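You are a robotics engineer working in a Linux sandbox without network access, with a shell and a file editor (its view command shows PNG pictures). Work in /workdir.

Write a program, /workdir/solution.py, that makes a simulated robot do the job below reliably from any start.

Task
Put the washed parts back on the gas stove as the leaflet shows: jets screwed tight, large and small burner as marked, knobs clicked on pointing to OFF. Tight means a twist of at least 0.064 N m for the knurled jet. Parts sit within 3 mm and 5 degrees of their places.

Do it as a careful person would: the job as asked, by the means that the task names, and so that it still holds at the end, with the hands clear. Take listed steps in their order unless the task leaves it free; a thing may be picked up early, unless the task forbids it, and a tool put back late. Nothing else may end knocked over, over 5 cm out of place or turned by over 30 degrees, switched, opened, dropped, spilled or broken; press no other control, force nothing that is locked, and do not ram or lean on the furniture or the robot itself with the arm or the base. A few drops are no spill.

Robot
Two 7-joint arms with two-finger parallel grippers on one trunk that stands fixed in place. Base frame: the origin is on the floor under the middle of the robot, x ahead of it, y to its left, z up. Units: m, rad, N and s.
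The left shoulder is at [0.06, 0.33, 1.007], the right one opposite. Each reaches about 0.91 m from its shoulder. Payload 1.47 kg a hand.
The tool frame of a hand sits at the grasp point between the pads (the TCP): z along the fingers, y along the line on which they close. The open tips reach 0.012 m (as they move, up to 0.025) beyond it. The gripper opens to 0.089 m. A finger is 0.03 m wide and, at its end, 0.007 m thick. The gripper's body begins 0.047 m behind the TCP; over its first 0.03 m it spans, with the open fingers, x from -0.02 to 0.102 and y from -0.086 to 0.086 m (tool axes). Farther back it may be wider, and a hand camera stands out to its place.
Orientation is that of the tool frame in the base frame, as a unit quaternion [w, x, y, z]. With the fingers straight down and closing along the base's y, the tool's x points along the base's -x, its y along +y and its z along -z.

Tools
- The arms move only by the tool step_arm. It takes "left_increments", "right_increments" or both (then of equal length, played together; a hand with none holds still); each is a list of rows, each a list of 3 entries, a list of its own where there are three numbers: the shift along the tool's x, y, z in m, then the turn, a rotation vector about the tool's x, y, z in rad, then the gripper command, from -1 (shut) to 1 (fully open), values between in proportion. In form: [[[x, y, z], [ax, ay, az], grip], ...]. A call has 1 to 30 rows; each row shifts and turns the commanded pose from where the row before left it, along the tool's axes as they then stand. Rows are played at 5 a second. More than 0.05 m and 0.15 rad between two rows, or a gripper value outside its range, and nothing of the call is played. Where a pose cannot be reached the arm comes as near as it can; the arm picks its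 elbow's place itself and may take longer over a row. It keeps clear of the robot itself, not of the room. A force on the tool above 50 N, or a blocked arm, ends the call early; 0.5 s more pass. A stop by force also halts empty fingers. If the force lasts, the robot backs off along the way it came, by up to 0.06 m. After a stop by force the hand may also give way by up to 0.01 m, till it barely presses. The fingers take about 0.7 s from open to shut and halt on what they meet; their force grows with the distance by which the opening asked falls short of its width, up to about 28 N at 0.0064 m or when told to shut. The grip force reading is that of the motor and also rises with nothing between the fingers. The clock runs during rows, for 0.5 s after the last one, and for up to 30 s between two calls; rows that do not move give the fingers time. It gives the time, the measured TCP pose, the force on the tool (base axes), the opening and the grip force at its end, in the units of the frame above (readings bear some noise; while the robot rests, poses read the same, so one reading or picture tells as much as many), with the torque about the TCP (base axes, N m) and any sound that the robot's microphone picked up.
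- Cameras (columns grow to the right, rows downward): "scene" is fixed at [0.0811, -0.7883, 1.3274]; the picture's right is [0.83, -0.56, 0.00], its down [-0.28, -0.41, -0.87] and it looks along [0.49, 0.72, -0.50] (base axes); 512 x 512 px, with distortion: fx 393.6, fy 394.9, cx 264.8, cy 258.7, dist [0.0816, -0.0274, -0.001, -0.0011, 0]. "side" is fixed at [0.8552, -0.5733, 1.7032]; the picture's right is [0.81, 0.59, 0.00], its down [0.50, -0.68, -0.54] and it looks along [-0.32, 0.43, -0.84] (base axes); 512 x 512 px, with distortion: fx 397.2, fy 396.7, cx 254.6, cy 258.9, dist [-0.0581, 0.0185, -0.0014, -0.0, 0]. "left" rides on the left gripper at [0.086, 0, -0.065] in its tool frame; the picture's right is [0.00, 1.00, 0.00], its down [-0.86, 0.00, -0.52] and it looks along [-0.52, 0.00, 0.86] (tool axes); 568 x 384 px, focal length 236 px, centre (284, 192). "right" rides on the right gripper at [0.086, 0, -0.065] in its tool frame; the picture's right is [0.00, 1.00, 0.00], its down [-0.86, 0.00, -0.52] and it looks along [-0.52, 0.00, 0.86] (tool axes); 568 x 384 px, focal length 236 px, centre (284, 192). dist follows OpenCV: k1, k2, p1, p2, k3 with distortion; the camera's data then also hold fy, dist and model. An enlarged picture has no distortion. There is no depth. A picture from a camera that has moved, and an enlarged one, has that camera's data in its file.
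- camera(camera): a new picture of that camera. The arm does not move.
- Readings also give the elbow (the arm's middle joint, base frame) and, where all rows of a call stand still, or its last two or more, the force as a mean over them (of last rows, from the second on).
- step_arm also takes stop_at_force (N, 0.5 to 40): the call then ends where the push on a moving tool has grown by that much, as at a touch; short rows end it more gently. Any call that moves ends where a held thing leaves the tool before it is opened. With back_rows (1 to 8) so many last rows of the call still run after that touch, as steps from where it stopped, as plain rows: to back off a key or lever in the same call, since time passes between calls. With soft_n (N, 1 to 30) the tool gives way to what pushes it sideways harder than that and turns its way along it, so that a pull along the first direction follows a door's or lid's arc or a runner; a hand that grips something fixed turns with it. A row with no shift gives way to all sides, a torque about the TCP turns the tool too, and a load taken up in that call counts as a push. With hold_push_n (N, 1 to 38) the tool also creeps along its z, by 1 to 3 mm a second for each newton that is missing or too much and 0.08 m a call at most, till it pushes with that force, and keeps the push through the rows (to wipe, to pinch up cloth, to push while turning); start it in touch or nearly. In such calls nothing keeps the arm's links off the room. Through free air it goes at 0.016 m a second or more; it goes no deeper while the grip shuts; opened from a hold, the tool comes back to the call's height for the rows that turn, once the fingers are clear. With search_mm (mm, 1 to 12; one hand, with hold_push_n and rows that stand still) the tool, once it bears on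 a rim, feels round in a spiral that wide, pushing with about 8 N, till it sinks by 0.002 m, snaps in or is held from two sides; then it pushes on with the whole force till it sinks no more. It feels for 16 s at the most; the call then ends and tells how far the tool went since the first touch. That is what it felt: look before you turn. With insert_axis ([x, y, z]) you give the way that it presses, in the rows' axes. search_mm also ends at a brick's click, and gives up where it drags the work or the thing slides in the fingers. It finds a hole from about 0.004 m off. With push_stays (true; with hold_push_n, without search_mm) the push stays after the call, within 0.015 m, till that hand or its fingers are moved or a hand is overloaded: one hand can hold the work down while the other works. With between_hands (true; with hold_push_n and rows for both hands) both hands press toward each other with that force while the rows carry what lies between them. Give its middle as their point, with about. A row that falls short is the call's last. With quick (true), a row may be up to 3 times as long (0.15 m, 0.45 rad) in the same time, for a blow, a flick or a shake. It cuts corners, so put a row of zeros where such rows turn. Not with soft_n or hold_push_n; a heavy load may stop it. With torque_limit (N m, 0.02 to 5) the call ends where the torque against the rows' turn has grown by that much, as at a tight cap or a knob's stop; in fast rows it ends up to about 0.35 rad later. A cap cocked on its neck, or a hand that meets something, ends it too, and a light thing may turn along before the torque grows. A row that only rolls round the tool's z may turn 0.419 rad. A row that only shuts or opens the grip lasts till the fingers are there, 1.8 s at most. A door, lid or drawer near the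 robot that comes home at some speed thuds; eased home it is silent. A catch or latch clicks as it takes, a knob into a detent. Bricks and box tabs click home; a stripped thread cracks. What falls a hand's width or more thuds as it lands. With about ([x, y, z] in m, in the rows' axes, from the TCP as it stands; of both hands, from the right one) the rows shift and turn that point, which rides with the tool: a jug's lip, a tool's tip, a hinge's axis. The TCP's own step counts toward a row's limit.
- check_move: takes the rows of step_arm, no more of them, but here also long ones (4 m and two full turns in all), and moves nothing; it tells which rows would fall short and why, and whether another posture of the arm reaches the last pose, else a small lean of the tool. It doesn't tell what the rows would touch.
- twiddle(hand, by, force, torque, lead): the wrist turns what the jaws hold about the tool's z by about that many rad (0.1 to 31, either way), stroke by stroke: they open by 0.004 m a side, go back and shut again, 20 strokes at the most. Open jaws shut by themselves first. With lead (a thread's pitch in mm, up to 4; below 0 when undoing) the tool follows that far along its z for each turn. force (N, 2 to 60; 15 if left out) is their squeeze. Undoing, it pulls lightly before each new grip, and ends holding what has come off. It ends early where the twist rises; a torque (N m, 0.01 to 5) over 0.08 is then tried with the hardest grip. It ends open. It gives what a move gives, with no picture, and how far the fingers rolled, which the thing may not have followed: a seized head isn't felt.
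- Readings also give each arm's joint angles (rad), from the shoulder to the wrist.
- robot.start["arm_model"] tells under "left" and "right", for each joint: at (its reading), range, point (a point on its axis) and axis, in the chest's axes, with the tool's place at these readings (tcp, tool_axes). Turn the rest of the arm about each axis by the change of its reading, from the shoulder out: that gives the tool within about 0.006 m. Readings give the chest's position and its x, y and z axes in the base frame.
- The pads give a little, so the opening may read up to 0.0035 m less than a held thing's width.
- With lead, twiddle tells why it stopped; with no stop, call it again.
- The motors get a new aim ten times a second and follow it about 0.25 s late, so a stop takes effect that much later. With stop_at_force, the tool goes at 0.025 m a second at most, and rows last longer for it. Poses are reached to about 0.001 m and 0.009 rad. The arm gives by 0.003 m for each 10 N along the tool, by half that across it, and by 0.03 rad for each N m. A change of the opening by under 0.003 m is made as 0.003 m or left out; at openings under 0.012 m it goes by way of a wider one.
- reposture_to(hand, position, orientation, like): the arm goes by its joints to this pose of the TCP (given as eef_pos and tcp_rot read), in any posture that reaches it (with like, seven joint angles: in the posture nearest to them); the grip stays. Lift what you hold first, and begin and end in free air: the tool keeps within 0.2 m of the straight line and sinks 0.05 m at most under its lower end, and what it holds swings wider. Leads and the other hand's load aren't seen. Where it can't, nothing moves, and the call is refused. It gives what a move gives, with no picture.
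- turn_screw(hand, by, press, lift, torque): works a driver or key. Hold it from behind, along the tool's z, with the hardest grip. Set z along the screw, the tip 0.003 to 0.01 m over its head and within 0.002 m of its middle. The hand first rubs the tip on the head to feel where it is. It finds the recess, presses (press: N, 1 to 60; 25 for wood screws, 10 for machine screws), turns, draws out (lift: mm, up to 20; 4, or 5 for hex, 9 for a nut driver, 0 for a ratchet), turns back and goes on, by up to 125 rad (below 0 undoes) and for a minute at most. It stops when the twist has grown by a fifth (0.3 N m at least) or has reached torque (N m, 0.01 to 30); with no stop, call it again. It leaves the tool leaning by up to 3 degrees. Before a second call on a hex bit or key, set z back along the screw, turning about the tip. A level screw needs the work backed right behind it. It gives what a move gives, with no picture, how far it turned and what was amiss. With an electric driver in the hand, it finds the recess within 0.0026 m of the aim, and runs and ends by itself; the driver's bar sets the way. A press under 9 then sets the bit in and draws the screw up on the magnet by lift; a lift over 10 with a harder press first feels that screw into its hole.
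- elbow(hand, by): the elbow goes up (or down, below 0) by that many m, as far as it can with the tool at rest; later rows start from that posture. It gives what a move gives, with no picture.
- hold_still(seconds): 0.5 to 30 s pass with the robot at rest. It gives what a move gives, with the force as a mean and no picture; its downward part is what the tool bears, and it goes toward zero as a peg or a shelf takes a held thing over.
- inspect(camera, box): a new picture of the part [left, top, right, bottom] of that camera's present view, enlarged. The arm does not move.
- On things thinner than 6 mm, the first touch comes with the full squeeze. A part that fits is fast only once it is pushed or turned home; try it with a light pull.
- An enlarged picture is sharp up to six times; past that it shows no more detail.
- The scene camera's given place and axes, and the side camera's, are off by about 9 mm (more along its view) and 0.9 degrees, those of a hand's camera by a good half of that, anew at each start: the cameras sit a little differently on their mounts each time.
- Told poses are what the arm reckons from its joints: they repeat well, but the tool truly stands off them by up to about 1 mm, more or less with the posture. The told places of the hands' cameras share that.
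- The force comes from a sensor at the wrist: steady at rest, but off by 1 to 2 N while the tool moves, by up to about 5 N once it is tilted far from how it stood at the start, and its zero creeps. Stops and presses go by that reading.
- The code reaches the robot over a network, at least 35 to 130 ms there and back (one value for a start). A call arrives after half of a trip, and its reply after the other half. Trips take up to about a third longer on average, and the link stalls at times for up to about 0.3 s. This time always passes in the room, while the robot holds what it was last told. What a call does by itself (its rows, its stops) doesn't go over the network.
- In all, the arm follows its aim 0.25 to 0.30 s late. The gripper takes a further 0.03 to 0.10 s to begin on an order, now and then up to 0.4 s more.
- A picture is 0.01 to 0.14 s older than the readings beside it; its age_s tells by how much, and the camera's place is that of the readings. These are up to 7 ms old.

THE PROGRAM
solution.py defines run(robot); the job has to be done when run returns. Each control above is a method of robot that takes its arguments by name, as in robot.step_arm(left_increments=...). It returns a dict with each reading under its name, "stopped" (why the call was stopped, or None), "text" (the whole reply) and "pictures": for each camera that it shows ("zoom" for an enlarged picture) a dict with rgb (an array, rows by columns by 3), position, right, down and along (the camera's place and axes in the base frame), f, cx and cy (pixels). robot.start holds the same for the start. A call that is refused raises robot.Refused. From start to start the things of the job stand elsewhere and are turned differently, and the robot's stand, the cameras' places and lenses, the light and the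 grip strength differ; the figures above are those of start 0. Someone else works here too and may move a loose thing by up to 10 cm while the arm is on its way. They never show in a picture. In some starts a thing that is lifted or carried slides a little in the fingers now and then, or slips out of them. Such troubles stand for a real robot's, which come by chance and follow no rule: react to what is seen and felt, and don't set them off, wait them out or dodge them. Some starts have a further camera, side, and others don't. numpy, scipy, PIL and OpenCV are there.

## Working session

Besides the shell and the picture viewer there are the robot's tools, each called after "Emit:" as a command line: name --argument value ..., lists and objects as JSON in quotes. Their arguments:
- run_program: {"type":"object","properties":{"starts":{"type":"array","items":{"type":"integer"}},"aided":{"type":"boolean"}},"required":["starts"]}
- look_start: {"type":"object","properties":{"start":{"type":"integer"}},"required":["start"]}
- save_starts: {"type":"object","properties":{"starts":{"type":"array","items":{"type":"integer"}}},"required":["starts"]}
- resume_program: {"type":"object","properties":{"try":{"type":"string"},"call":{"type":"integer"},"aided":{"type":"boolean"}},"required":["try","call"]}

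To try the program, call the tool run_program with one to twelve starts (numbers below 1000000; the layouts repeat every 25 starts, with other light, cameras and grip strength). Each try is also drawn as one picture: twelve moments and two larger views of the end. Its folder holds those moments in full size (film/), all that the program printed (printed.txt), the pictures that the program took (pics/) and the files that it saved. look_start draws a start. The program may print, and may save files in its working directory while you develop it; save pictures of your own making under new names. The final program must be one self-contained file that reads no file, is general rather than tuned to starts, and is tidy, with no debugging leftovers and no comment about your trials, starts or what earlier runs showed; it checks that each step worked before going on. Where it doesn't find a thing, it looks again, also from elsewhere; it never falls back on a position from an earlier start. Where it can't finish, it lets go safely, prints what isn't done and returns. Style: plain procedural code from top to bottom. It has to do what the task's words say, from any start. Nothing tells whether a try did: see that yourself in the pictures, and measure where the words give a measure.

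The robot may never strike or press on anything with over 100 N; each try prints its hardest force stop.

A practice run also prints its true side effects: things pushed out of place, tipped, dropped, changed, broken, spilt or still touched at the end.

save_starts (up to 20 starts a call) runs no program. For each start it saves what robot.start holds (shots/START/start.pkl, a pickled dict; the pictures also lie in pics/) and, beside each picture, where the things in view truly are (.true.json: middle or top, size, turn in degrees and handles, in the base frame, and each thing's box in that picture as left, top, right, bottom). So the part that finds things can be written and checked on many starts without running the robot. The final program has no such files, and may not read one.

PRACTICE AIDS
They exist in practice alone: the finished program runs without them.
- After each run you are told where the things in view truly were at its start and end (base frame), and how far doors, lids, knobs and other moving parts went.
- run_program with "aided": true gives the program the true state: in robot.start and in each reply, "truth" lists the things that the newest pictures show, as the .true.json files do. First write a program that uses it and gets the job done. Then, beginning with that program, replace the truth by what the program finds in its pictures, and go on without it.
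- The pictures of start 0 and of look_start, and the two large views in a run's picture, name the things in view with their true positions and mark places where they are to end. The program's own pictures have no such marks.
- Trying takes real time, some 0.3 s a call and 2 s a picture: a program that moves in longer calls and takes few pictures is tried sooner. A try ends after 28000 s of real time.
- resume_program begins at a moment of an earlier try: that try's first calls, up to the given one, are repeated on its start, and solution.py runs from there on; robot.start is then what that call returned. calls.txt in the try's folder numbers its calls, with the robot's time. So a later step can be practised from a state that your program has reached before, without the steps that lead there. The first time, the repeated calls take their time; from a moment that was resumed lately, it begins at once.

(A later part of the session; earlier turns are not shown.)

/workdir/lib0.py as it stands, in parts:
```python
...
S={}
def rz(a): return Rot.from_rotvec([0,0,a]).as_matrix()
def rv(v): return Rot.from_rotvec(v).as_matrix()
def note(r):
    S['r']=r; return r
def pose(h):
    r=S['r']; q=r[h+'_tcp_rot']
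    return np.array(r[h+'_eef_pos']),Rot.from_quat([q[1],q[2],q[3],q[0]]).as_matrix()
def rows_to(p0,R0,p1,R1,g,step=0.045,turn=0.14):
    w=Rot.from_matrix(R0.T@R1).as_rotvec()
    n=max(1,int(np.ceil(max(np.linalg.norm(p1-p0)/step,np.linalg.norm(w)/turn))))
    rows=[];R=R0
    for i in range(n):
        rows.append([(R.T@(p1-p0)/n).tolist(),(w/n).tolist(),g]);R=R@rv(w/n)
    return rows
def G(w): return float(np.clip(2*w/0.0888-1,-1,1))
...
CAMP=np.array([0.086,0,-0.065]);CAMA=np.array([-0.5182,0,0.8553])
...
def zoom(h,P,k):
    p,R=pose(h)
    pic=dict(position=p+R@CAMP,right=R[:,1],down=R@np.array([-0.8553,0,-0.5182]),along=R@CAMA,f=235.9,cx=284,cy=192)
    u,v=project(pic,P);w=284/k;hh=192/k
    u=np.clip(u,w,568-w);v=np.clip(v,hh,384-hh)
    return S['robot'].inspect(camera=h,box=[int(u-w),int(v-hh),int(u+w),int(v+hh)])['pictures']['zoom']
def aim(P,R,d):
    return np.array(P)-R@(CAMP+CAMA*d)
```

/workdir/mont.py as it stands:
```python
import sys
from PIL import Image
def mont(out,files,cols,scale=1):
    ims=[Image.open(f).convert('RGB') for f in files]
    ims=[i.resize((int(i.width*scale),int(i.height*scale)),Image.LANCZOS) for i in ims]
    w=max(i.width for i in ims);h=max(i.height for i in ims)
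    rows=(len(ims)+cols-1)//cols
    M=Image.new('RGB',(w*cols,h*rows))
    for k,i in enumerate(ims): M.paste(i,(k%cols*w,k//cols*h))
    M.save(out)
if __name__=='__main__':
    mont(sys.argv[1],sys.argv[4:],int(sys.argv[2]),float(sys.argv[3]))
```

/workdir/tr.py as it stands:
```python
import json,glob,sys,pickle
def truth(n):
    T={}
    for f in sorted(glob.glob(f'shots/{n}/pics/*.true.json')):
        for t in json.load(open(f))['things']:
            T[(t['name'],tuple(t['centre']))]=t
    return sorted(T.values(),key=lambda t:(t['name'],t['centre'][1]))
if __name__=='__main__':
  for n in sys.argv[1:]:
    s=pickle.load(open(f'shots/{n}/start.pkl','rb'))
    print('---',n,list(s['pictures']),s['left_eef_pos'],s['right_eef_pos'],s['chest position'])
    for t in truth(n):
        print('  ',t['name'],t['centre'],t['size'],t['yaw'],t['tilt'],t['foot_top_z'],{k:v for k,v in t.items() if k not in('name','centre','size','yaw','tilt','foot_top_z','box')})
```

Emit:
run_program --starts '[9]'

```text
start 9: the program ran to its end; ended at 54 s after 44 calls; force stops 0; side effects: none; picture: runs/005_start9/film.png
truly, at the start (base frame, m): gas stove middle [0.619, -0.01, 0.787], turned -90.0 degrees; drip dish middle [0.504, 0.298, 0.756], turned 86.0 degrees; large burner base middle [0.744, -0.456, 0.767], turned 73.0 degrees; large flame ring middle [0.618, 0.444, 0.755], turned -128.0 degrees; large burner cap middle [0.517, -0.464, 0.756], turned -17.0 degrees; pan support middle [0.665, 0.285, 0.782], turned -90.0 degrees; drip dish middle [0.445, -0.334, 0.756], turned -178.0 degrees; small burner base middle [0.695, 0.42, 0.767], turned -90.0 degrees; small flame ring middle [0.609, -0.429, 0.755], turned -179.0 degrees; small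 burner cap middle [0.48, 0.42, 0.756], turned -90.0 degrees; pan support middle [0.665, -0.305, 0.782], turned -90.0 degrees; knurled jet middle [0.448, 0.058, 0.759], turned -163.0 degrees; gas knob middle [0.41, -0.019, 0.761], turned 41.0 degrees; knurled jet middle [0.456, 0.184, 0.759], turned -34.0 degrees; gas knob middle [0.421, -0.151, 0.761], turned 50.0 degrees; draining board middle [0.58, -0.01, 0.748], turned -90.0 degrees
truly, at the end (base frame, m): gas stove middle [0.619, -0.01, 0.787], turned -90.0 degrees; drip dish middle [0.504, 0.298, 0.756], turned 86.0 degrees; large burner base middle [0.744, -0.456, 0.767], turned 73.0 degrees; large flame ring middle [0.618, 0.444, 0.755], turned -128.0 degrees; large burner cap middle [0.517, -0.464, 0.756], turned -17.0 degrees; pan support middle [0.665, 0.285, 0.782], turned -90.0 degrees; drip dish middle [0.445, -0.334, 0.756], turned -178.0 degrees; small burner base middle [0.695, 0.42, 0.767], turned -90.0 degrees; small flame ring middle [0.609, -0.429, 0.755], turned -179.0 degrees; small burner cap middle [0.48, 0.42, 0.756], turned -90.0 degrees; pan support middle [0.665, -0.305, 0.782], turned -90.0 degrees; knurled jet middle [0.448, 0.058, 0.759], turned -163.0 degrees; gas knob middle [0.41, -0.019, 0.761], turned 41.0 degrees; knurled jet middle [0.456, 0.184, 0.759], turned -34.0 degrees; gas knob middle [0.421, -0.151, 0.761], turned 50.0 degrees; draining board middle [0.58, -0.01, 0.748], turned -90.0 degrees
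ight_elbow: [0.3541, -0.3299, 1.054]
right hand out of reach, approached as far as the arm can: row 1 (row 1: the arm is stretched; short by 0.01 m and 0.0 rad)
right joints allow a turn about the tool's z of: [3.142, -3.142]
chest position: [-0.0001, -0.0001, 1.0069]
chest axes: [[1.0, 0.0, 0.0], [0.0, 1.0, 0.0], [0.0, 0.0, 1.0]]
go right [ 0.79 -0.33  0.9 ] err [-14.6  -0.1  -1.6] [-0.02  0.19  0.11] F [-0.1, 0.0, -0.1] [-0.01, -0.01, 0.0] w 0.0888 [0.033, 0.672, -0.045, 1.408, 0.042, 0.717, -0.026] t 29.8 None
go right [ 0.7  -0.2   0.95] err [-14.3  -0.5  -1.4] [ 0.11 -0.22  0.03] F [0.1, -0.1, 0.2] [0.0, 0.03, 0.01] w 0.0888 [0.197, 0.347, 0.01, 1.766, -0.021, 0.677, 0.045] t 32.0 None
go right [ 0.7  -0.2   0.95] err [-14.4  -0.4  -1. ] [-0.1   0.1   0.19] F [-0.4, -0.1, 1.1] [-0.02, 0.12, 0.03] w 0.0888 [0.463, 0.443, -0.284, 2.288, -0.028, -0.759, 0.141] t 33.9 None
go right [ 0.65 -0.1   0.88] err [-14.6  -0.9  -1.5] [ 0.07 -0.3  -0.25] F [0.1, -0.2, 0.5] [-0.01, 0.06, 0.03] w 0.0888 [0.567, 0.621, -0.19, 2.309, 0.028, -0.967, 0.112] t 35.2 None
go right [ 0.65 -0.1   1.  ] err [-15.   -0.1  -2.1] [ 0.13 -0.09 -0.08] F [0.3, 0.2, -0.2] [-0.03, 0.04, 0.01] w 0.0888 [0.37, 0.522, 0.014, 1.243, -0.005, 1.374, 0.037] t 38.4 None
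go right [ 0.5  -0.12  1.05] err [-14.9   0.1  -1.3] [ 0.    0.   -0.11] F [0.2, 0.0, 0.0] [-0.01, 0.04, 0.01] w 0.0888 [0.44, -0.019, 0.019, 1.827, 0.0, 1.332, 0.461] t 40.0 None
go left [0.5  0.08 1.  ] err [ 0.5 -0.3  1.2] [ 0.28 -0.15 -0.1 ] F [0.4, 0.2, 0.0] [-0.01, 0.03, -0.02] w 0.0888 [0.852, 0.017, -0.7, 2.187, 1.192, 1.157, -2.079] t 42.2 None
go right [ 0.5  -0.12  1.05] err [-14.3  -0.1  -1.9] [ 0.16  0.   -0.  ] F [0.3, 0.0, -0.1] [0.01, 0.04, 0.01] w 0.0888 [0.414, -0.017, 0.044, 1.829, 0.002, 1.33, 2.028] t 45.3 None
go right [ 0.5  -0.12  1.05] err [-14.3  -0.1  -1.9] [0.16 0.   0.08] F [0.1, 0.2, -0.1] [-0.03, 0.01, 0.0] w 0.06 [0.414, -0.017, 0.044, 1.829, 0.002, 1.33, 2.026] t 47.2 None
go right [ 0.5  -0.12  1.05] err [-14.3  -0.1  -1.9] [0.16 0.   0.08] F [0.3, 0.2, -0.1] [-0.03, 0.04, 0.0] w 0.036 [0.414, -0.017, 0.044, 1.829, 0.002, 1.33, 2.026] t 49.3 None
go right [ 0.5  -0.12  1.05] err [-14.3  -0.1  -1.9] [0.16 0.   0.08] F [0.1, 0.1, 0.0] [-0.01, 0.01, 0.0] w 0.0149 [0.414, -0.017, 0.044, 1.829, 0.002, 1.33, 2.026] t 51.4 None
go right [ 0.5  -0.12  1.05] err [-14.3  -0.1  -1.9] [0.16 0.   0.08] F [0.0, 0.1, -0.2] [-0.02, 0.0, 0.0] w 0.0 [0.414, -0.017, 0.044, 1.829, 0.002, 1.33, 2.026] t 53.4 None
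```

```bash
cd /workdir; head -24 runs/005_start9/printed.txt | cut -c1-220; python3 mont.py pics/m.png 3 1 $(ls runs/005_start9/pics/*_left.png | tail -n +2) $(ls runs/005_start9/pics/*_right.png | tail -n 3)
```

```text
/workdir/runs/005_start9 ['.link', 'solution.py', 'printed.txt', 'pics'] True
go left [0.5 0.3 1. ] err [0.  0.1 0.6] [-0.    0.16 -0.16] F [-0.1, 0.3, 0.2] [-0.02, -0.03, 0.0] w 0.0888 [0.745, -0.143, -0.642, 2.068, -0.093, 1.192, -1.429] t 3.0 None
go right [ 0.5 -0.3  1. ] err [ 0.2 -0.5 -0.1] [ 0.16 -0.    0.  ] F [0.1, -0.1, -0.1] [0.01, 0.03, 0.0] w 0.0888 [0.164, -0.115, -0.094, 2.072, -0.01, 1.185, -1.496] t 6.1 None
go right [ 0.6  -0.3   0.95] err [0.1 0.  0. ] [-0.11 -0.23 -0.34] F [0.1, -0.1, 0.4] [0.02, 0.01, 0.02] w 0.0888 [0.176, 0.25, -0.134, 1.782, 0.035, 1.11, 0.037] t 9.3 None
go right [ 0.6  -0.3   0.95] err [-0.1  0.  -0.3] [-0.11 -0.23 -0.23] F [0.2, 0.0, 0.1] [-0.01, 0.03, 0.0] w 0.0888 [0.176, 0.248, -0.134, 1.784, 0.035, 1.108, 0.035] t 10.2 None
go right [ 0.6  -0.3   0.95] err [-0.1  0.  -0.3] [-0.11 -0.23 -0.23] F [0.3, 0.2, 0.4] [-0.03, 0.05, 0.0] w 0.0888 [0.176, 0.25, -0.134, 1.782, 0.035, 1.108, 0.035] t 11.0 None
go right [ 0.6  -0.3   0.95] err [-0.1 -0.1 -0.3] [-0.11 -0.23 -0.23] F [0.3, 0.1, 0.1] [-0.02, 0.05, 0.0] w 0.0888 [0.176, 0.25, -0.134, 1.782, 0.035, 1.108, 0.035] t 11.8 None
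go right [ 0.6  -0.3   0.95] err [-0.1  0.  -0.3] [-0.11 -0.23 -0.23] F [0.1, 0.2, 0.2] [-0.03, 0.02, 0.0] w 0.0888 [0.176, 0.25, -0.134, 1.782, 0.035, 1.108, 0.035] t 13.6 None
go right [ 0.6005 -0.3     0.95  ] err [ 0.4  0.2 -0.5] [-0.11 -0.23 -0.23] F [0.1, 0.1, 0.2] [-0.02, 0.01, 0.0] w 0.0888 [0.176, 0.253, -0.134, 1.778, 0.035, 1.11, 0.035] t 14.4 None
go right [ 0.601 -0.3    0.95 ] err [ 0.   0.2 -0.4] [-0.11 -0.23 -0.23] F [0.1, -0.1, 0.1] [0.0, 0.02, 0.0] w 0.0888 [0.176, 0.251, -0.134, 1.778, 0.035, 1.11, 0.035] t 15.3 None
go right [ 0.6015 -0.3     0.95  ] err [ 0.6 -0.6 -0.4] [-0.11 -0.23 -0.23] F [0.3, 0.2, 0.2] [-0.03, 0.05, 0.01] w 0.0888 [0.175, 0.257, -0.134, 1.773, 0.035, 1.112, 0.033] t 16.1 None
go right [ 0.602 -0.3    0.95 ] err [ 0.1 -0.5 -0.5] [-0.11 -0.23 -0.23] F [0.3, -0.1, 0.2] [0.01, 0.04, 0.0] w 0.0888 [0.176, 0.257, -0.134, 1.773, 0.035, 1.112, 0.033] t 16.9 None
go right [ 0.602 -0.3    0.945] err [ 0.2 -0.5 -0.7] [-0.11 -0.23 -0.23] F [0.1, 0.0, -0.1] [-0.01, 0.02, 0.01] w 0.0888 [0.175, 0.26, -0.134, 1.782, 0.037, 1.098, 0.033] t 17.7 None
go right [ 0.602 -0.3    0.94 ] err [ 0.2 -0.5 -0.7] [-0.11 -0.23 -0.23] F [0.2, 0.2, 0.2] [-0.03, 0.03, 0.01] w 0.0888 [0.175, 0.265, -0.133, 1.791, 0.037, 1.086, 0.031] t 18.5 None
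go right [ 0.602 -0.3    0.935] err [ 0.3 -0.6 -0.1] [-0.11 -0.23 -0.23] F [0.6, 0.2, 0.4] [-0.03, 0.07, 0.01] w 0.0888 [0.175, 0.269, -0.133, 1.798, 0.038, 1.073, 0.031] t 19.4 None
go right [ 0.602 -0.3    0.93 ] err [ 0.2 -0.5 -0.8] [-0.11 -0.23 -0.23] F [0.2, -0.1, -0.1] [0.01, 0.03, 0.01] w 0.0888 [0.175, 0.274, -0.133, 1.806, 0.038, 1.059, 0.031] t 20.2 None
go right [ 0.602 -0.3    0.925] err [ 0.2 -0.4 -0.6] [-0.11 -0.23 -0.23] F [0.1, -0.1, 0.2] [0.01, 0.02, 0.0] w 0.0888 [0.173, 0.279, -0.131, 1.815, 0.04, 1.045, 0.031] t 21.0 None
go right [ 0.602 -0.3    0.92 ] err [ 0.6 -0.6  0. ] [-0.11 -0.23 -0.23] F [0.3, 0.1, 0.3] [-0.01, 0.04, 0.01] w 0.0888 [0.173, 0.284, -0.131, 1.822, 0.04, 1.033, 0.03] t 21.8 None
go right [ 0.74 -0.33  0.87] err [0.1 0.3 0.3] [-0.11 -0.23 -0.23] F [0.2, -0.1, -0.1] [0.01, 0.03, 0.0] w 0.0888 [0.066, 0.855, -0.115, 1.066, 0.091, 1.222, -0.037] t 24.1 None
go right [ 0.76 -0.33  0.87] err [0.6 0.5 1.2] [-0.11 -0.23 -0.23] F [0.4, 0.0, 0.2] [0.0, 0.06, 0.02] w 0.0888 [0.051, 0.981, -0.11, 0.841, 0.093, 1.319, -0.03] t 24.9 None
go right [ 0.77 -0.33  0.87] err [ 0.   0.2 -0.1] [-0.11 -0.23 -0.23] F [-0.2, 0.3, -0.3] [-0.04, -0.03, 0.0] w 0.0888 [0.038, 1.075, -0.106, 0.674, 0.093, 1.393, -0.024] t 25.8 None
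go right [ 0.78 -0.33  0.87] err [-4.8  0.6 -0.8] [-0.11  0.11 -0.11] F [0.5, 0.1, -0.5] [-0.02, 0.09, -0.01] w 0.0888 [0.017, 1.236, -0.089, 0.38, 0.082, 1.529, -0.012] t 26.8 None
go right [ 0.79 -0.33  0.87] err [-14.5   0.   -1. ] [-0.11  0.   -0.23] F [-0.1, 0.1, 0.1] [-0.02, -0.02, 0.0] w 0.0888 [0.017, 1.237, -0.089, 0.379, 0.082, 1.527, -0.012] t 28.4 None
time_s: 28.4
```

View /workdir/pics/m.png

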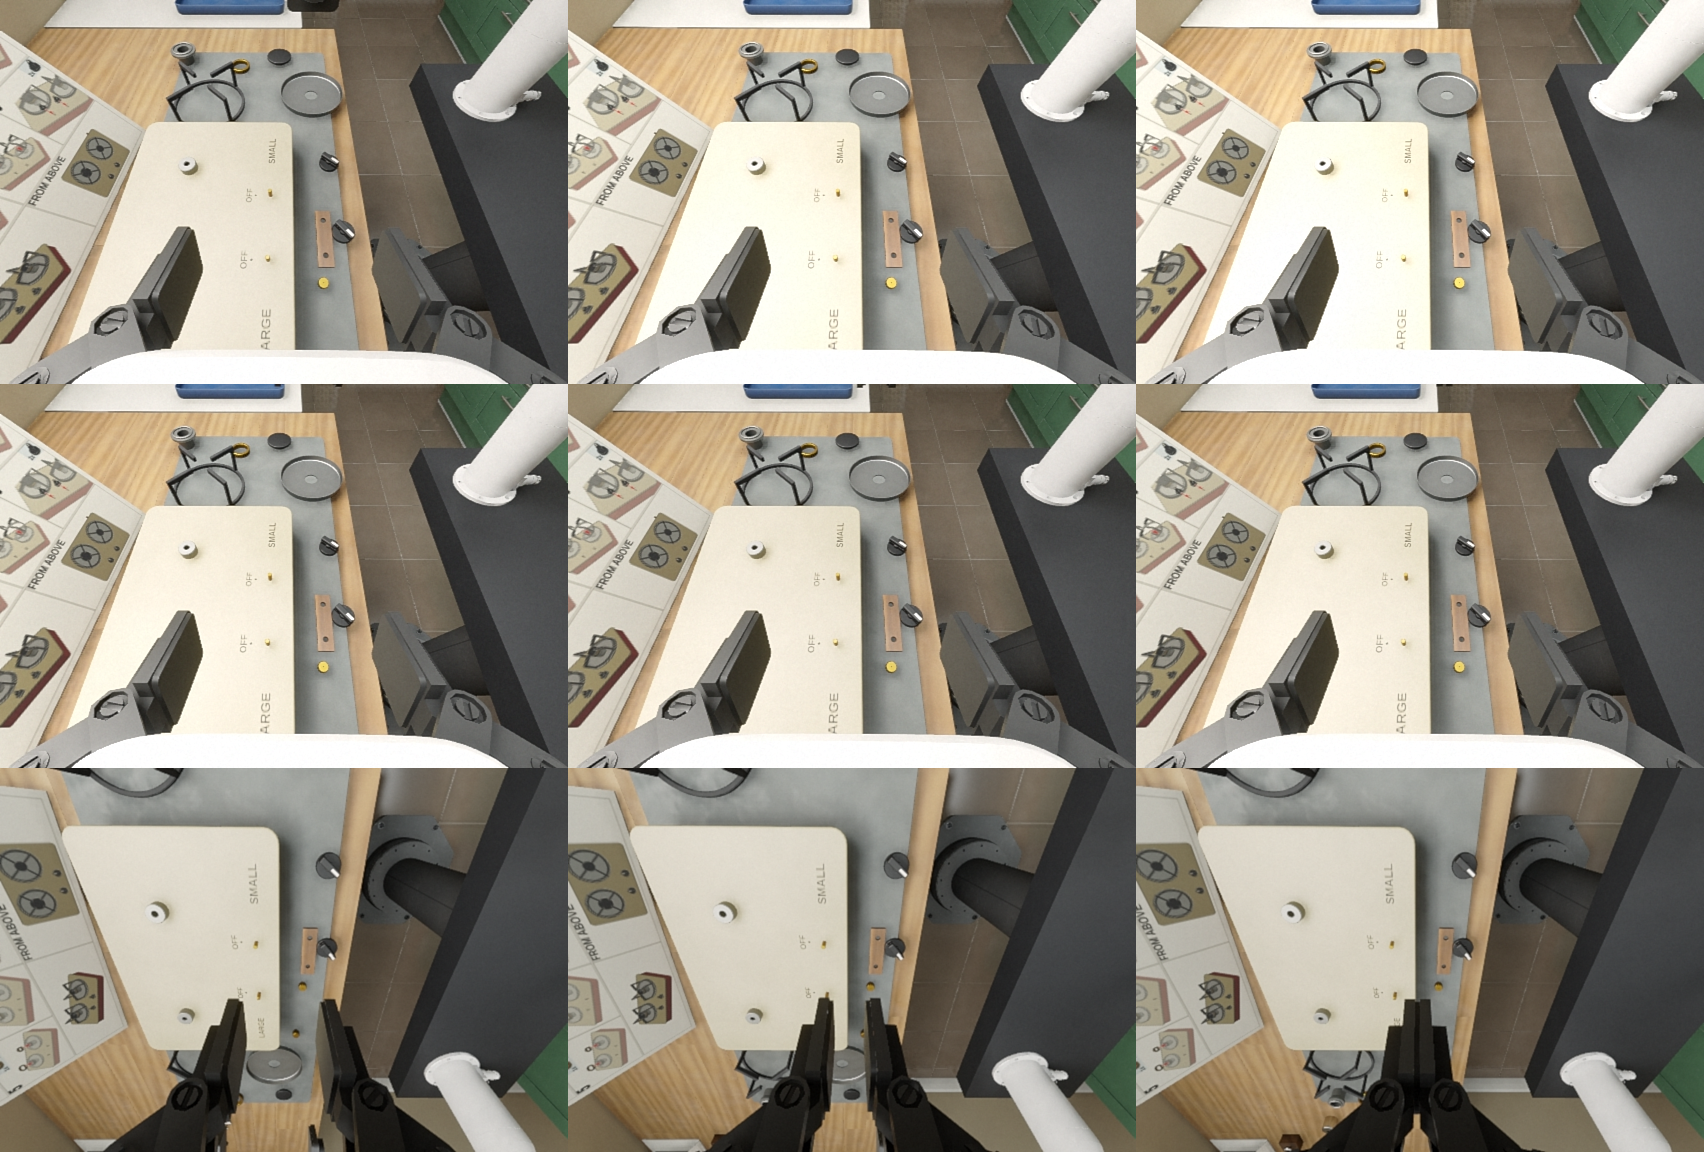

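```bash
cd /workdir; cat >> lib0.py <<'E'
R0=np.diag([1.,-1,-1])
def tool(psi,th): return rz(np.radians(psi))@R0@rv([0,np.radians(th),0])
C={};GR={'left':1.0,'right':1.0}
def start(robot):
    S['robot']=robot;note(robot.start)
    for h in('left','right'):
        C[h]=pose(h);w=robot.start[h+'_width'];GR[h]=-1.0 if robot.start[h+'_grip_force']>10 else G(w)
def say(h,tag=''):
    r=S['r'];p1,R1=pose(h);p,R=C[h]
    extra=[l for l in r['text'].split('\n') if not l.startswith(('left_','right_','chest','time_s')) and 'joints allow' not in l]
    print(tag,h[0],np.round(p1,4),'err',np.round((p1-p)*1e3,1),np.round(np.degrees(Rot.from_matrix(R1@R.T).as_rotvec()),1),'F',r[h+'_wrist_force'],r[h+'_wrist_torque'],'w',r[h+'_width'],r[h+'_grip_force'],'t',r['time_s'],r['stopped'] or '',*extra)
def cgo(h,p=None,R=None,g=None,extra=0,step=0.045,turn=0.14,quiet=False,**k):
    p0,Ra=C[h];p=p0 if p is None else np.array(p,float);R=Ra if R is None else R
    if g is not None: GR[h]=g
    g=GR[h]
    rows=rows_to(p0,Ra,p,R,g,step,turn)+extra*[[[0,0,0],[0,0,0],g]]
    for i in range(0,len(rows),30):
        r=note(S['robot'].step_arm(**{h+'_increments':rows[i:i+30]},**k))
        if r['stopped']: break
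    C[h]=(p,R)
    if not quiet or r['stopped']: say(h)
    if r['stopped'] or 'out of reach' in r['text']: C[h]=pose(h)
    return r
E
cat > body.py <<'E'
def run(robot):
    start(robot)
    cgo('left',[0.5,0.3,1.1],tool(-90,0));cgo('right',[0.5,-0.3,1.0],tool(90,0))
    h='right';cgo(h,[0.5,-0.3,1.0],tool(0,0))
    for w in (0.0888,0.06,0.044,0.015,0.0):
        cgo(h,[0.56,-0.24,0.79],tool(0,0),G(w),extra=4,quiet=True)
        cgo(h,[0.56,-0.24,0.75],stop_at_force=3,step=0.003)
        cgo(h,[0.56,-0.24,0.80]) 
        if w==0.0888: pass
    def show(k,tip=0.02):
        P=np.array([0.5,-0.05,1.0])
        cgo(h,[0.5,-0.2,1.0],tool(45,0),quiet=True)
        cgo(h,P-[0,tip,0],tool(90,90))
        for th in(31.2,76):
            R=tool(-90,th);cgo('left',aim(P,R,0.2),R,quiet=True);zoom('left',P,k)
        cgo('left',[0.5,0.3,1.1],tool(-90,31),quiet=True)
        cgo(h,[0.5,-0.2,1.0],tool(45,0),quiet=True)
    for name,P,w,z,psi,k in [('cap',[0.517,-0.464],0.075,0.772,0,3.5),('ring',[0.609,-0.429],0.06,0.776,0,4),('base',[0.744,-0.456],0.075,0.792,0,3.5),('knob',[0.421,-0.151],0.03,0.785,50,5),('jet',[0.448,0.058],0.03,0.783,45,6),('dish',[0.445,-0.334+0.067],0.02,0.781,0,1.5),('support',[0.665-0.035,-0.305+0.035],0.025,0.83,-45,1.3)]:
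        print(name)
        R=tool(psi,0)
        cgo(h,[*P,0.9],R,G(w),quiet=True);cgo(h,[*P,z+0.02],quiet=True);cgo(h,[*P,z],stop_at_force=4);cgo(h,g=-1,extra=2);q=C[h][0].copy()
        cgo(h,[*P,0.9]);zoom(h,C[h][0]-[0,0,0.02],k*0.6)
        show(k)
        cgo(h,[*P,0.9],R,quiet=True);cgo(h,q+[0,0,0.02],quiet=True);cgo(h,q,stop_at_force=4);cgo(h,g=G(w),extra=2,quiet=True);cgo(h,[*P,0.9],quiet=True)
    cgo(h,g=1,quiet=True);show(1.0,-0.04)
E
cat lib0.py body.py > solution.py
```

```text
(no output)
```

Emit:
run_program --starts '[9]'

```text
start 9: the program crashed; ended at 196 s after 119 calls; force stops 1, the hardest at 50 N; side effects: stove dish1 is still touched; picture: runs/006_start9/film.png
truly, at the start (base frame, m): gas stove middle [0.619, -0.01, 0.787], turned -90.0 degrees; drip dish middle [0.504, 0.298, 0.756], turned 86.0 degrees; large burner base middle [0.744, -0.456, 0.767], turned 73.0 degrees; large flame ring middle [0.618, 0.444, 0.755], turned -128.0 degrees; large burner cap middle [0.517, -0.464, 0.756], turned -17.0 degrees; pan support middle [0.665, 0.285, 0.782], turned -90.0 degrees; drip dish middle [0.445, -0.334, 0.756], turned -178.0 degrees; small burner base middle [0.695, 0.42, 0.767], turned -90.0 degrees; small flame ring middle [0.609, -0.429, 0.755], turned -179.0 degrees; small burner cap middle [0.48, 0.42, 0.756], turned -90.0 degrees; pan support middle [0.665, -0.305, 0.782], turned -90.0 degrees; knurled jet middle [0.448, 0.058, 0.759], turned -163.0 degrees; gas knob middle [0.41, -0.019, 0.761], turned 41.0 degrees; knurled jet middle [0.456, 0.184, 0.759], turned -34.0 degrees; gas knob middle [0.421, -0.151, 0.761], turned 50.0 degrees; draining board middle [0.58, -0.01, 0.748], turned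 -90.0 degrees
truly, at the end (base frame, m): gas stove middle [0.619, -0.01, 0.787], turned -90.0 degrees; drip dish middle [0.504, 0.298, 0.756], turned 86.0 degrees; large burner base middle [0.744, -0.456, 0.767], turned 75.0 degrees; large flame ring middle [0.618, 0.444, 0.755], turned -128.0 degrees; large burner cap middle [0.517, -0.464, 0.756], turned -12.0 degrees; pan support middle [0.665, 0.285, 0.782], turned -90.0 degrees; drip dish middle [0.444, -0.331, 0.864], turned -179.0 degrees; small burner base middle [0.695, 0.42, 0.767], turned -90.0 degrees; small flame ring middle [0.61, -0.429, 0.755], turned -174.0 degrees; small burner cap middle [0.48, 0.42, 0.756], turned -90.0 degrees; pan support middle [0.665, -0.305, 0.782], turned -90.0 degrees; knurled jet middle [0.448, 0.058, 0.759], turned -164.0 degrees; gas knob middle [0.41, -0.019, 0.761], turned 41.0 degrees; knurled jet middle [0.456, 0.184, 0.759], turned -34.0 degrees; gas knob middle [0.418, -0.146, 0.761], turned 51.0 degrees; draining board middle [0.58, -0.01, 0.748], turned -90.0 degrees
r [ 0.4983 -0.0699  0.9987] err [-1.7  0.1 -1.3] [0.  0.  0.5] F [0.3, -0.3, 0.0] [0.01, -0.01, 0.05] w 0.0 21.3 t 141.0  stops so far: 1, the hardest at 50 N
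 r [ 0.4208 -0.1517  0.796 ] err [-0.9 -0.5 -0.7] [-0.1 -0.  -0.1] F [0.1, -0.2, 0.0] [0.02, 0.01, 0.01] w 0.0 21.1 t 156.5  stops so far: 1, the hardest at 50 N
jet
 r [0.447  0.0579 0.782 ] err [-1.  -0.1 -1. ] [-0.3 -0.1  0.1] F [0.1, 0.1, 0.1] [-0.03, 0.02, 0.01] w 0.03 0.2 t 163.9  stops so far: 1, the hardest at 50 N
 r [0.4471 0.058  0.7822] err [-0.9  0.  -0.8] [-0.3 -0.1  0.1] F [0.1, 0.0, 0.2] [-0.01, 0.02, 0.01] w 0.0149 27.8 t 165.3  stops so far: 1, the hardest at 50 N
 r [0.4468 0.0577 0.8993] err [-1.2 -0.3 -0.7] [-0.1 -0.   0.1] F [0.1, 0.2, -0.3] [-0.02, 0.02, 0.02] w 0.0149 28.0 t 166.5  stops so far: 1, the hardest at 50 N
 r [ 0.499  -0.07    1.0006] err [-1.   0.   0.6] [ 0.  -0.1  0.1] F [0.4, -0.2, -0.1] [0.0, -0.01, 0.06] w 0.0149 28.2 t 172.0  stops so far: 1, the hardest at 50 N
 r [0.4471 0.0575 0.7823] err [-0.9 -0.5 -0.7] [-0.  -0.3  0.2] F [0.3, 0.0, -0.1] [0.01, 0.04, 0.01] w 0.0149 28.2 t 185.8  stops so far: 1, the hardest at 50 N
dish
 r [ 0.444  -0.268   0.7813] err [-1.  -1.   0.3] [-0.2 -0.1  0. ] F [0.1, 0.3, 0.2] [-0.04, 0.01, 0.02] w 0.0196 0.1 t 193.3  stops so far: 1, the hardest at 50 N
 r [ 0.4439 -0.268   0.7814] err [-1.1 -1.   0.4] [-0.5 -0.1 -0.1] F [-0.1, 0.2, 0.6] [-0.08, 0.05, -0.03] w 0.0052 26.8 t 194.9  stops so far: 1, the hardest at 50 N
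 r [ 0.4435 -0.2675  0.8991] err [-1.5 -0.5 -0.9] [-0.2 -0.1  0. ] F [-0.1, -0.3, -0.5] [0.09, -0.02, 0.01] w 0.0044 26.3 t 196.2  stops so far: 1, the hardest at 50 N
Traceback (most recent call last):
  File "solution.py", line 88, in run
    cgo(h,[*P,0.9]);zoom(h,C[h][0]-[0,0,0.02],k*0.6)
                    ~~~~^^^^^^^^^^^^^^^^^^^^^^^^^^^^
  File "solution.py", line 41, in zoom
    return S['robot'].inspect(camera=h,box=[int(u-w),int(v-hh),int(u+w),int(v+hh)])['pictures']['zoom']
           ~~~~~~~~~~~~~~~~~~^^^^^^^^^^^^^^^^^^^^^^^^^^^^^^^^^^^^^^^^^^^^^^^^^^^^^^
Refused: -63 is not a number from 0 to 568
```

```bash
cd /workdir; sed 's/stops so far.*//' runs/006_start9/printed.txt | head -40 | cut -c1-230; python3 mont.py pics/m.png 3 0.9 runs/006_start9/pics/*zoom.png
```

```text
 l [0.4997 0.2999 1.1005] err [-0.3 -0.1  0.5] [ 0.  -0.2 -0. ] F [0.1, 0.0, -0.1] [0.0, 0.0, 0.0] w 0.0888 0.0 t 3.0 
 r [ 0.5001 -0.3004  0.9996] err [ 0.1 -0.4 -0.4] [ 0.1  0.1 -0.2] F [0.3, 0.0, -0.2] [0.0, 0.06, 0.0] w 0.0888 0.0 t 6.1 
 r [ 0.5002 -0.3     0.9998] err [ 0.2  0.  -0.2] [0.1 0.1 0. ] F [0.4, -0.2, 0.0] [0.02, 0.05, 0.01] w 0.0888 0.1 t 9.1 
 r [ 0.5628 -0.2271  0.8081] err [ 2.8 12.9 58.1] [ 2.5 -0.7  1.7] F [-0.5, -3.5, 6.8] [0.12, 0.14, 0.09] w 0.086 0.1 t 12.8 stopped in row 3 (right hand): the force on the tool changed by as much as was asked; the commanded pose 
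 r [ 0.563  -0.2314  0.8103] err [ 3.   8.6 10.3] [ 0.8 -0.5  0.3] F [-1.3, 6.1, 21.0] [0.65, 0.35, 0.01] w 0.0872 0.1 t 13.7 
 r [ 0.5599 -0.2427  0.7927] err [-0.1 -2.7  2.7] [ 0.8  0.2 -0.2] F [-3.5, -14.9, 2.3] [0.27, 0.01, 0.08] w 0.066 0.1 t 14.7 stopped in row 3 (right hand): the force on the tool passed its limit at 50 N (the readings are from aft
 r [ 0.5594 -0.2427  0.7931] err [-0.6 -2.7 43.1] [0.7 0.1 0.1] F [-0.1, -1.3, 0.6] [0.03, 0.03, 0.01] w 0.0596 0.0 t 15.6 stopped in row 2 (right hand): the force on the tool changed by as much as was asked; the commanded pose no
 r [ 0.56   -0.2429  0.7981] err [ 0.  -2.9 -1.9] [-0.6  0.  -0.2] F [0.2, -5.1, -3.1] [-0.13, 0.04, -0.02] w 0.0588 0.1 t 16.4  
 r [ 0.5619 -0.2409  0.7861] err [ 1.9 -0.9 36.1] [-0.2 -0.1  0.3] F [-0.2, -0.4, 0.3] [-0.01, 0.02, 0.01] w 0.0436 0.1 t 19.4 stopped in row 4 (right hand): the force on the tool changed by as much as was asked; the commanded pos
 r [ 0.5587 -0.2386  0.7998] err [-1.3  1.4 -0.2] [0. 0. 0.] F [0.1, 0.0, -0.1] [0.0, 0.02, 0.0] w 0.0436 0.0 t 20.2  
 r [ 0.5592 -0.2396  0.7762] err [-0.8  0.4 26.2] [-0.1 -0.1 -0.1] F [0.0, -0.5, 0.6] [0.04, 0.02, 0.01] w 0.0144 0.2 t 23.8 stopped in row 7 (right hand): the force on the tool changed by as much as was asked; the commanded pose 
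 r [ 0.5595 -0.2391  0.7996] err [-0.5  0.9 -0.4] [-0.1 -0.1 -0. ] F [0.0, -0.1, 0.1] [0.01, 0.0, 0.01] w 0.0149 0.1 t 24.7  
 r [ 0.5601 -0.2391  0.7744] err [ 0.1  0.9 24.4] [-0.2  0.  -0.1] F [0.3, -0.2, 0.6] [0.02, 0.02, 0.0] w 0.0 23.2 t 28.4 stopped in row 8 (right hand): the force on the tool changed by as much as was asked; the commanded pose now
 r [ 0.5591 -0.2404  0.7998] err [-0.9 -0.4 -0.2] [0. 0. 0.] F [0.4, 0.1, 0.2] [-0.02, 0.07, -0.01] w 0.0 22.6 t 29.2  
cap
 r [ 0.5169 -0.4644  0.7719] err [-0.1 -0.4 -0.1] [0.1 0.2 0. ] F [0.2, 0.1, 0.1] [-0.02, 0.03, 0.01] w 0.0752 0.0 t 35.3  
 r [ 0.5168 -0.4644  0.772 ] err [-0.2 -0.4  0. ] [0.1 0.1 0. ] F [0.2, 0.0, 0.3] [0.0, 0.01, 0.01] w 0.0584 27.6 t 36.9  
 r [ 0.5173 -0.4644  0.9004] err [ 0.3 -0.4  0.4] [0.1 0.2 0. ] F [-0.1, -0.2, -1.4] [0.04, -0.02, 0.0] w 0.0584 27.4 t 38.1  
 r [ 0.4993 -0.0704  1.0014] err [-0.7 -0.4  1.4] [0.  0.1 0.1] F [0.3, -0.3, -1.2] [-0.02, -0.01, 0.05] w 0.058 26.2 t 44.2  
 r [ 0.5166 -0.4643  0.7723] err [-0.4 -0.3  0.3] [0.  0.2 0.1] F [0.1, 0.0, 0.9] [-0.05, -0.01, 0.0] w 0.058 26.2 t 57.9  
ring
 r [ 0.6083 -0.4294  0.7753] err [-0.7 -0.4 -0.7] [0.  0.2 0. ] F [0.3, -0.2, 0.1] [0.03, 0.05, 0.01] w 0.06 0.1 t 64.6  
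 r [ 0.6084 -0.4294  0.7755] err [-0.6 -0.4 -0.5] [0.1 0.1 0. ] F [0.4, -0.2, 0.1] [0.04, 0.05, 0.01] w 0.044 27.7 t 66.2  
 r [ 0.6084 -0.429   0.9002] err [-0.6  0.   0.2] [0.1 0.2 0. ] F [-0.1, 0.2, -0.5] [-0.04, -0.02, 0.0] w 0.044 27.7 t 67.6  
 r [ 0.5005 -0.0713  1.0005] err [ 0.5 -1.3  0.5] [0.  0.  0.2] F [0.6, -0.3, -0.5] [0.02, -0.03, 0.09] w 0.0436 27.5 t 73.8  
 r [ 0.6088 -0.4289  0.7759] err [-0.2  0.1 -0.1] [0.2 0.  0. ] F [0.1, -0.2, -0.1] [0.02, 0.01, 0.01] w 0.0436 26.8 t 90.2  
base
 r [ 0.7444 -0.4565  0.7905] err [ 0.4 -0.5 -1.5] [0.1 0.1 0. ] F [0.0, 0.1, 0.1] [-0.02, 0.0, 0.01] w 0.0748 0.0 t 97.6  
 r [ 0.7442 -0.4565  0.7906] err [ 0.2 -0.5 -1.4] [0.1 0.1 0. ] F [0.0, 0.2, 0.1] [-0.03, -0.02, 0.0] w 0.056 27.7 t 99.2  
 r [ 0.7448 -0.4566  0.8991] err [ 0.8 -0.6 -0.9] [0.1 0.1 0. ] F [0.2, 0.1, -0.1] [-0.02, 0.02, 0.0] w 0.056 27.6 t 100.6  
 r [ 0.5004 -0.0705  0.9994] err [ 0.4 -0.5 -0.6] [0.1 0.2 0.3] F [0.4, -0.2, -0.4] [-0.04, -0.01, 0.09] w 0.056 27.6 t 106.5  
 r [ 0.7446 -0.4561  0.7915] err [ 0.6 -0.1 -0.5] [0.2 0.3 0.2] F [0.3, 0.2, -0.7] [-0.04, 0.04, 0.01] w 0.056 28.0 t 123.1  
knob
 r [ 0.4217 -0.1512  0.7967] err [ 0.7 -0.2 11.7] [0.2 0.2 0.1] F [0.0, -0.2, 0.6] [0.01, 0.01, 0.0] w 0.03 0.1 t 132.6 stopped in row 1 (right hand): the force on the tool changed by as much as was asked; the commanded pose now l
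 r [ 0.4217 -0.1512  0.7967] err [0. 0. 0.] [0. 0. 0.] F [0.2, 0.2, 0.0] [-0.03, 0.02, 0.01] w 0.0 21.2 t 134.2  
 r [ 0.4202 -0.1506  0.8998] err [-0.8  0.4 -0.2] [ 0.  -0.1 -0. ] F [-0.1, 0.2, 0.0] [-0.03, -0.01, 0.0] w 0.0 21.5 t 135.4  
 r [ 0.4983 -0.0699  0.9987] err [-1.7  0.1 -1.3] [0.  0.  0.5] F [0.3, -0.3, 0.0] [0.01, -0.01, 0.05] w 0.0 21.3 t 141.0  
 r [ 0.4208 -0.1517  0.796 ] err [-0.9 -0.5 -0.7] [-0.1 -0.  -0.1] F [0.1, -0.2, 0.0] [0.02, 0.01, 0.01] w 0.0 21.1 t 156.5  
jet
 r [0.447  0.0579 0.782 ] err [-1.  -0.1 -1. ] [-0.3 -0.1  0.1] F [0.1, 0.1, 0.1] [-0.03, 0.02, 0.01] w 0.03 0.2 t 163.9  
```

View /workdir/pics/m.png

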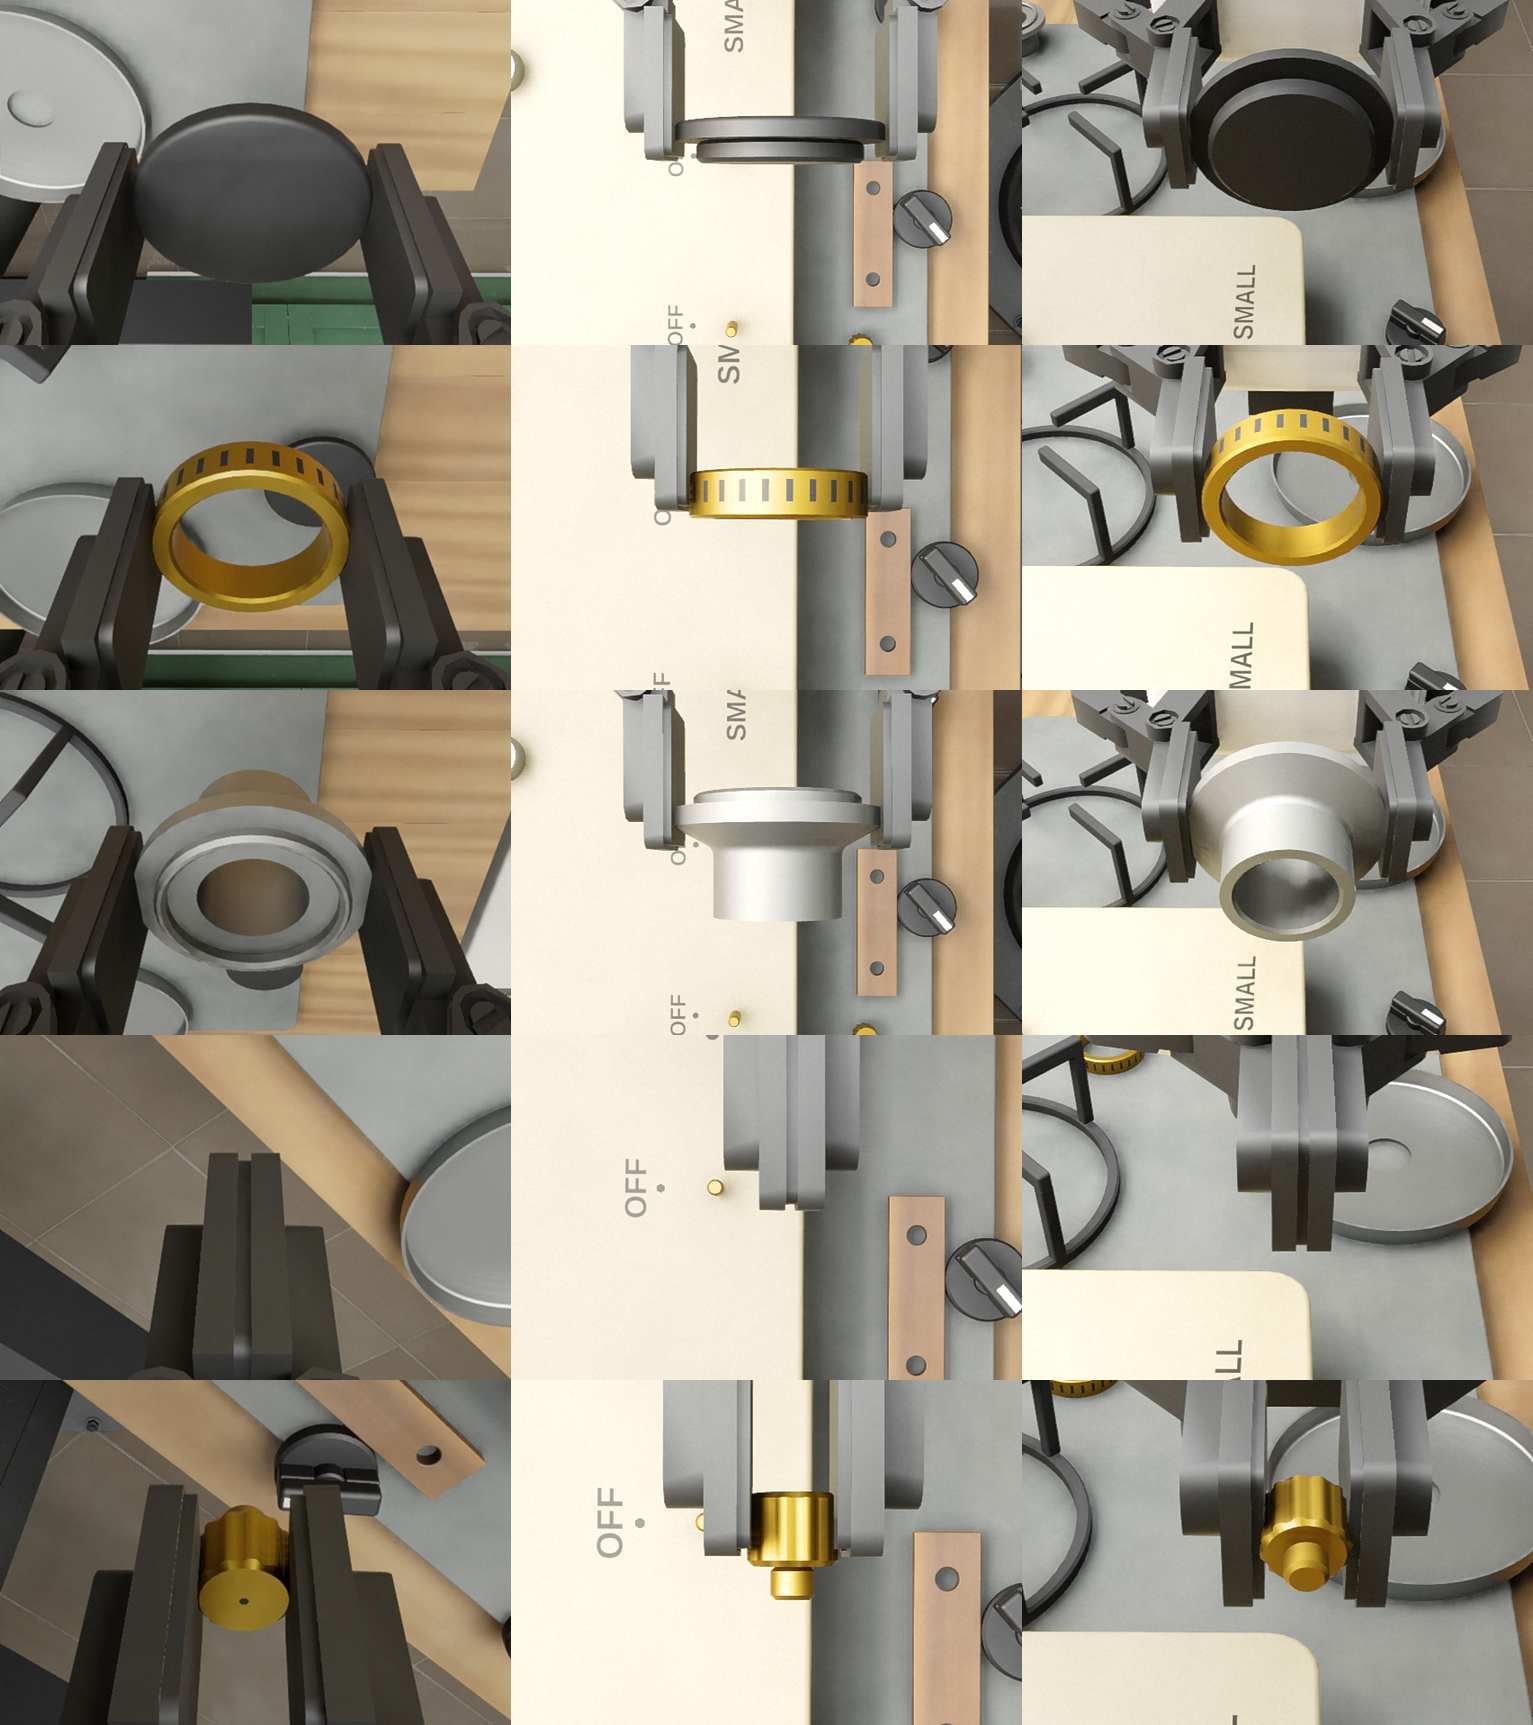

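```bash
cd /workdir; grep -h stopped runs/006_start9/printed.txt | sed 's/.*stopped/stopped/' | sort -u | head -3
python3 - <<'E'
import re
s=open('lib0.py').read()
s=s.replace("and 'joints allow' not in l]","and 'joints allow' not in l and 'stops so far' not in l and not l.startswith('stopped')]").replace("r['stopped'] or '',*extra","(r['stopped'] or '')[:70],*extra")
s=s.replace("w=284/k;hh=192/k","k=max(k,1);w=284/k;hh=192/k")
s+='''
import json
LOG=[]
def snap(h,tag,P=None,k=1,box=None):
    if box is not None: r=S['robot'].inspect(camera=h,box=box)['pictures']['zoom']
    else: r=zoom(h,P,k)
    r=dict(r);r.update(tag=tag,hand=h,pose=pose(h),width=S['r'][h+'_width'])
    import cv2
    r['rgb']=cv2.imencode('.png',r['rgb'])[1]
    LOG.append(r);return r
def dump(x=None): pickle.dump((LOG,x),open('data.pkl','wb'))
SH={'left':np.array([0.06,0.33,1.007]),'right':np.array([0.06,-0.33,1.007])}
def stretch(h,p,R):
    d=p-0.2467*R[:,2]-SH[h];a=d@R[:,2];b=np.linalg.norm(d-a*R[:,2])
    return np.hypot(a,b-0.076)
'''
open('lib0.py','w').write(s)
E
cat > body.py <<'E'
def run(robot):
    start(robot)
    T=robot.start['truth'];T=T['things'] if isinstance(T,dict) else T
    st=[t for t in T if t['name']=='gas stove'][0];c=np.array(st['centre'])
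    sg={'left':1,'right':-1}
    for h in sg:
        cgo(h,[0.42,0.42*sg[h],1.08],tool(-90*sg[h],0),quiet=True);cgo(h,[0.42,0.45*sg[h],1.08],tool(0,0),quiet=True)
    for h in sg:
        s=sg[h]
        for x,y in((0.5,0.44),(0.74,0.44),(0.74,0.12),(0.5,0.12)):
            R=tool(0,31.2);cgo(h,np.array([x,s*y-0.06,1.12])-R@CAMP,R,quiet=True);snap(h,'survey',box=[0,0,568,384]);snap(h,'survey2',box=[142,48,426,240])
        stems=[np.array([c[0]-0.099,c[1]+d,0.824]) for d in(-0.042,0.042)];M=(stems[0]+stems[1])/2
        rad=np.degrees(np.arctan2(M[1]-SH[h][1],M[0]-SH[h][0]))
        for psi,th,d in((0,31,0.3),(0,31,0.17),(0,0,0.17),(80,5,0.17),(-80,5,0.17),(0,55,0.19)):
            R=tool(rad+psi,th);cgo(h,aim(M,R,d),R,quiet=True)
            for i,P in enumerate(stems): snap(h,f'stem{i}',P,5)
            if (psi,th,d)==(0,31,0.17): snap(h,'fingers',box=[142,120,426,312])
        P=np.array([c[0]+0.026,c[1]+s*0.09,0.824])
        for th in(20,45):
            R=tool(rad,th);cgo(h,P+[0,0,0.06],R,quiet=True);snap(h,'post',P,5)
        for t in T:
            P=np.array(t['centre'])
            if t['name'] in('gas stove','draining board') or (P[1]-c[1])*s<0: continue
            rad=np.degrees(np.arctan2(P[1]-SH[h][1],P[0]-SH[h][0]));big=t['size'][0]>0.1
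            q=C[h][0];cgo(h,[q[0],q[1],0.95],quiet=True)
            for th,d in((31.2,0.3 if big else 0.22),(0,0.27 if big else 0.19)):
                while stretch(h,aim(P,tool(rad,th),d),tool(rad,th))>0.635: th+=3
                R=tool(rad,th);p=aim(P,R,d)
                if C[h][0][2]>0.94: cgo(h,[p[0],p[1],0.95],R,quiet=True)
                cgo(h,p,R,quiet=True);snap(h,t['name']+'@'+str(T.index(t)),P,min(6,192/(236*(t['size'][0]/2+0.022)/d)))
        q=C[h][0];cgo(h,[q[0],q[1],1.0],quiet=True);cgo(h,[0.42,0.45*sg[h],1.08],tool(0,0),quiet=True)
    dump(T)
E
cat lib0.py body.py > solution.py
```

```text
stopped in row 1 (right hand): the force on the tool changed by as much as was asked; the commanded pose now lies on the row's line, as far along as the tool got
stopped in row 2 (right hand): the force on the tool changed by as much as was asked; the commanded pose now lies on the row's line, as far along as the tool got
stopped in row 3 (right hand): the force on the tool changed by as much as was asked; the commanded pose now lies on the row's line, as far along as the tool got
```

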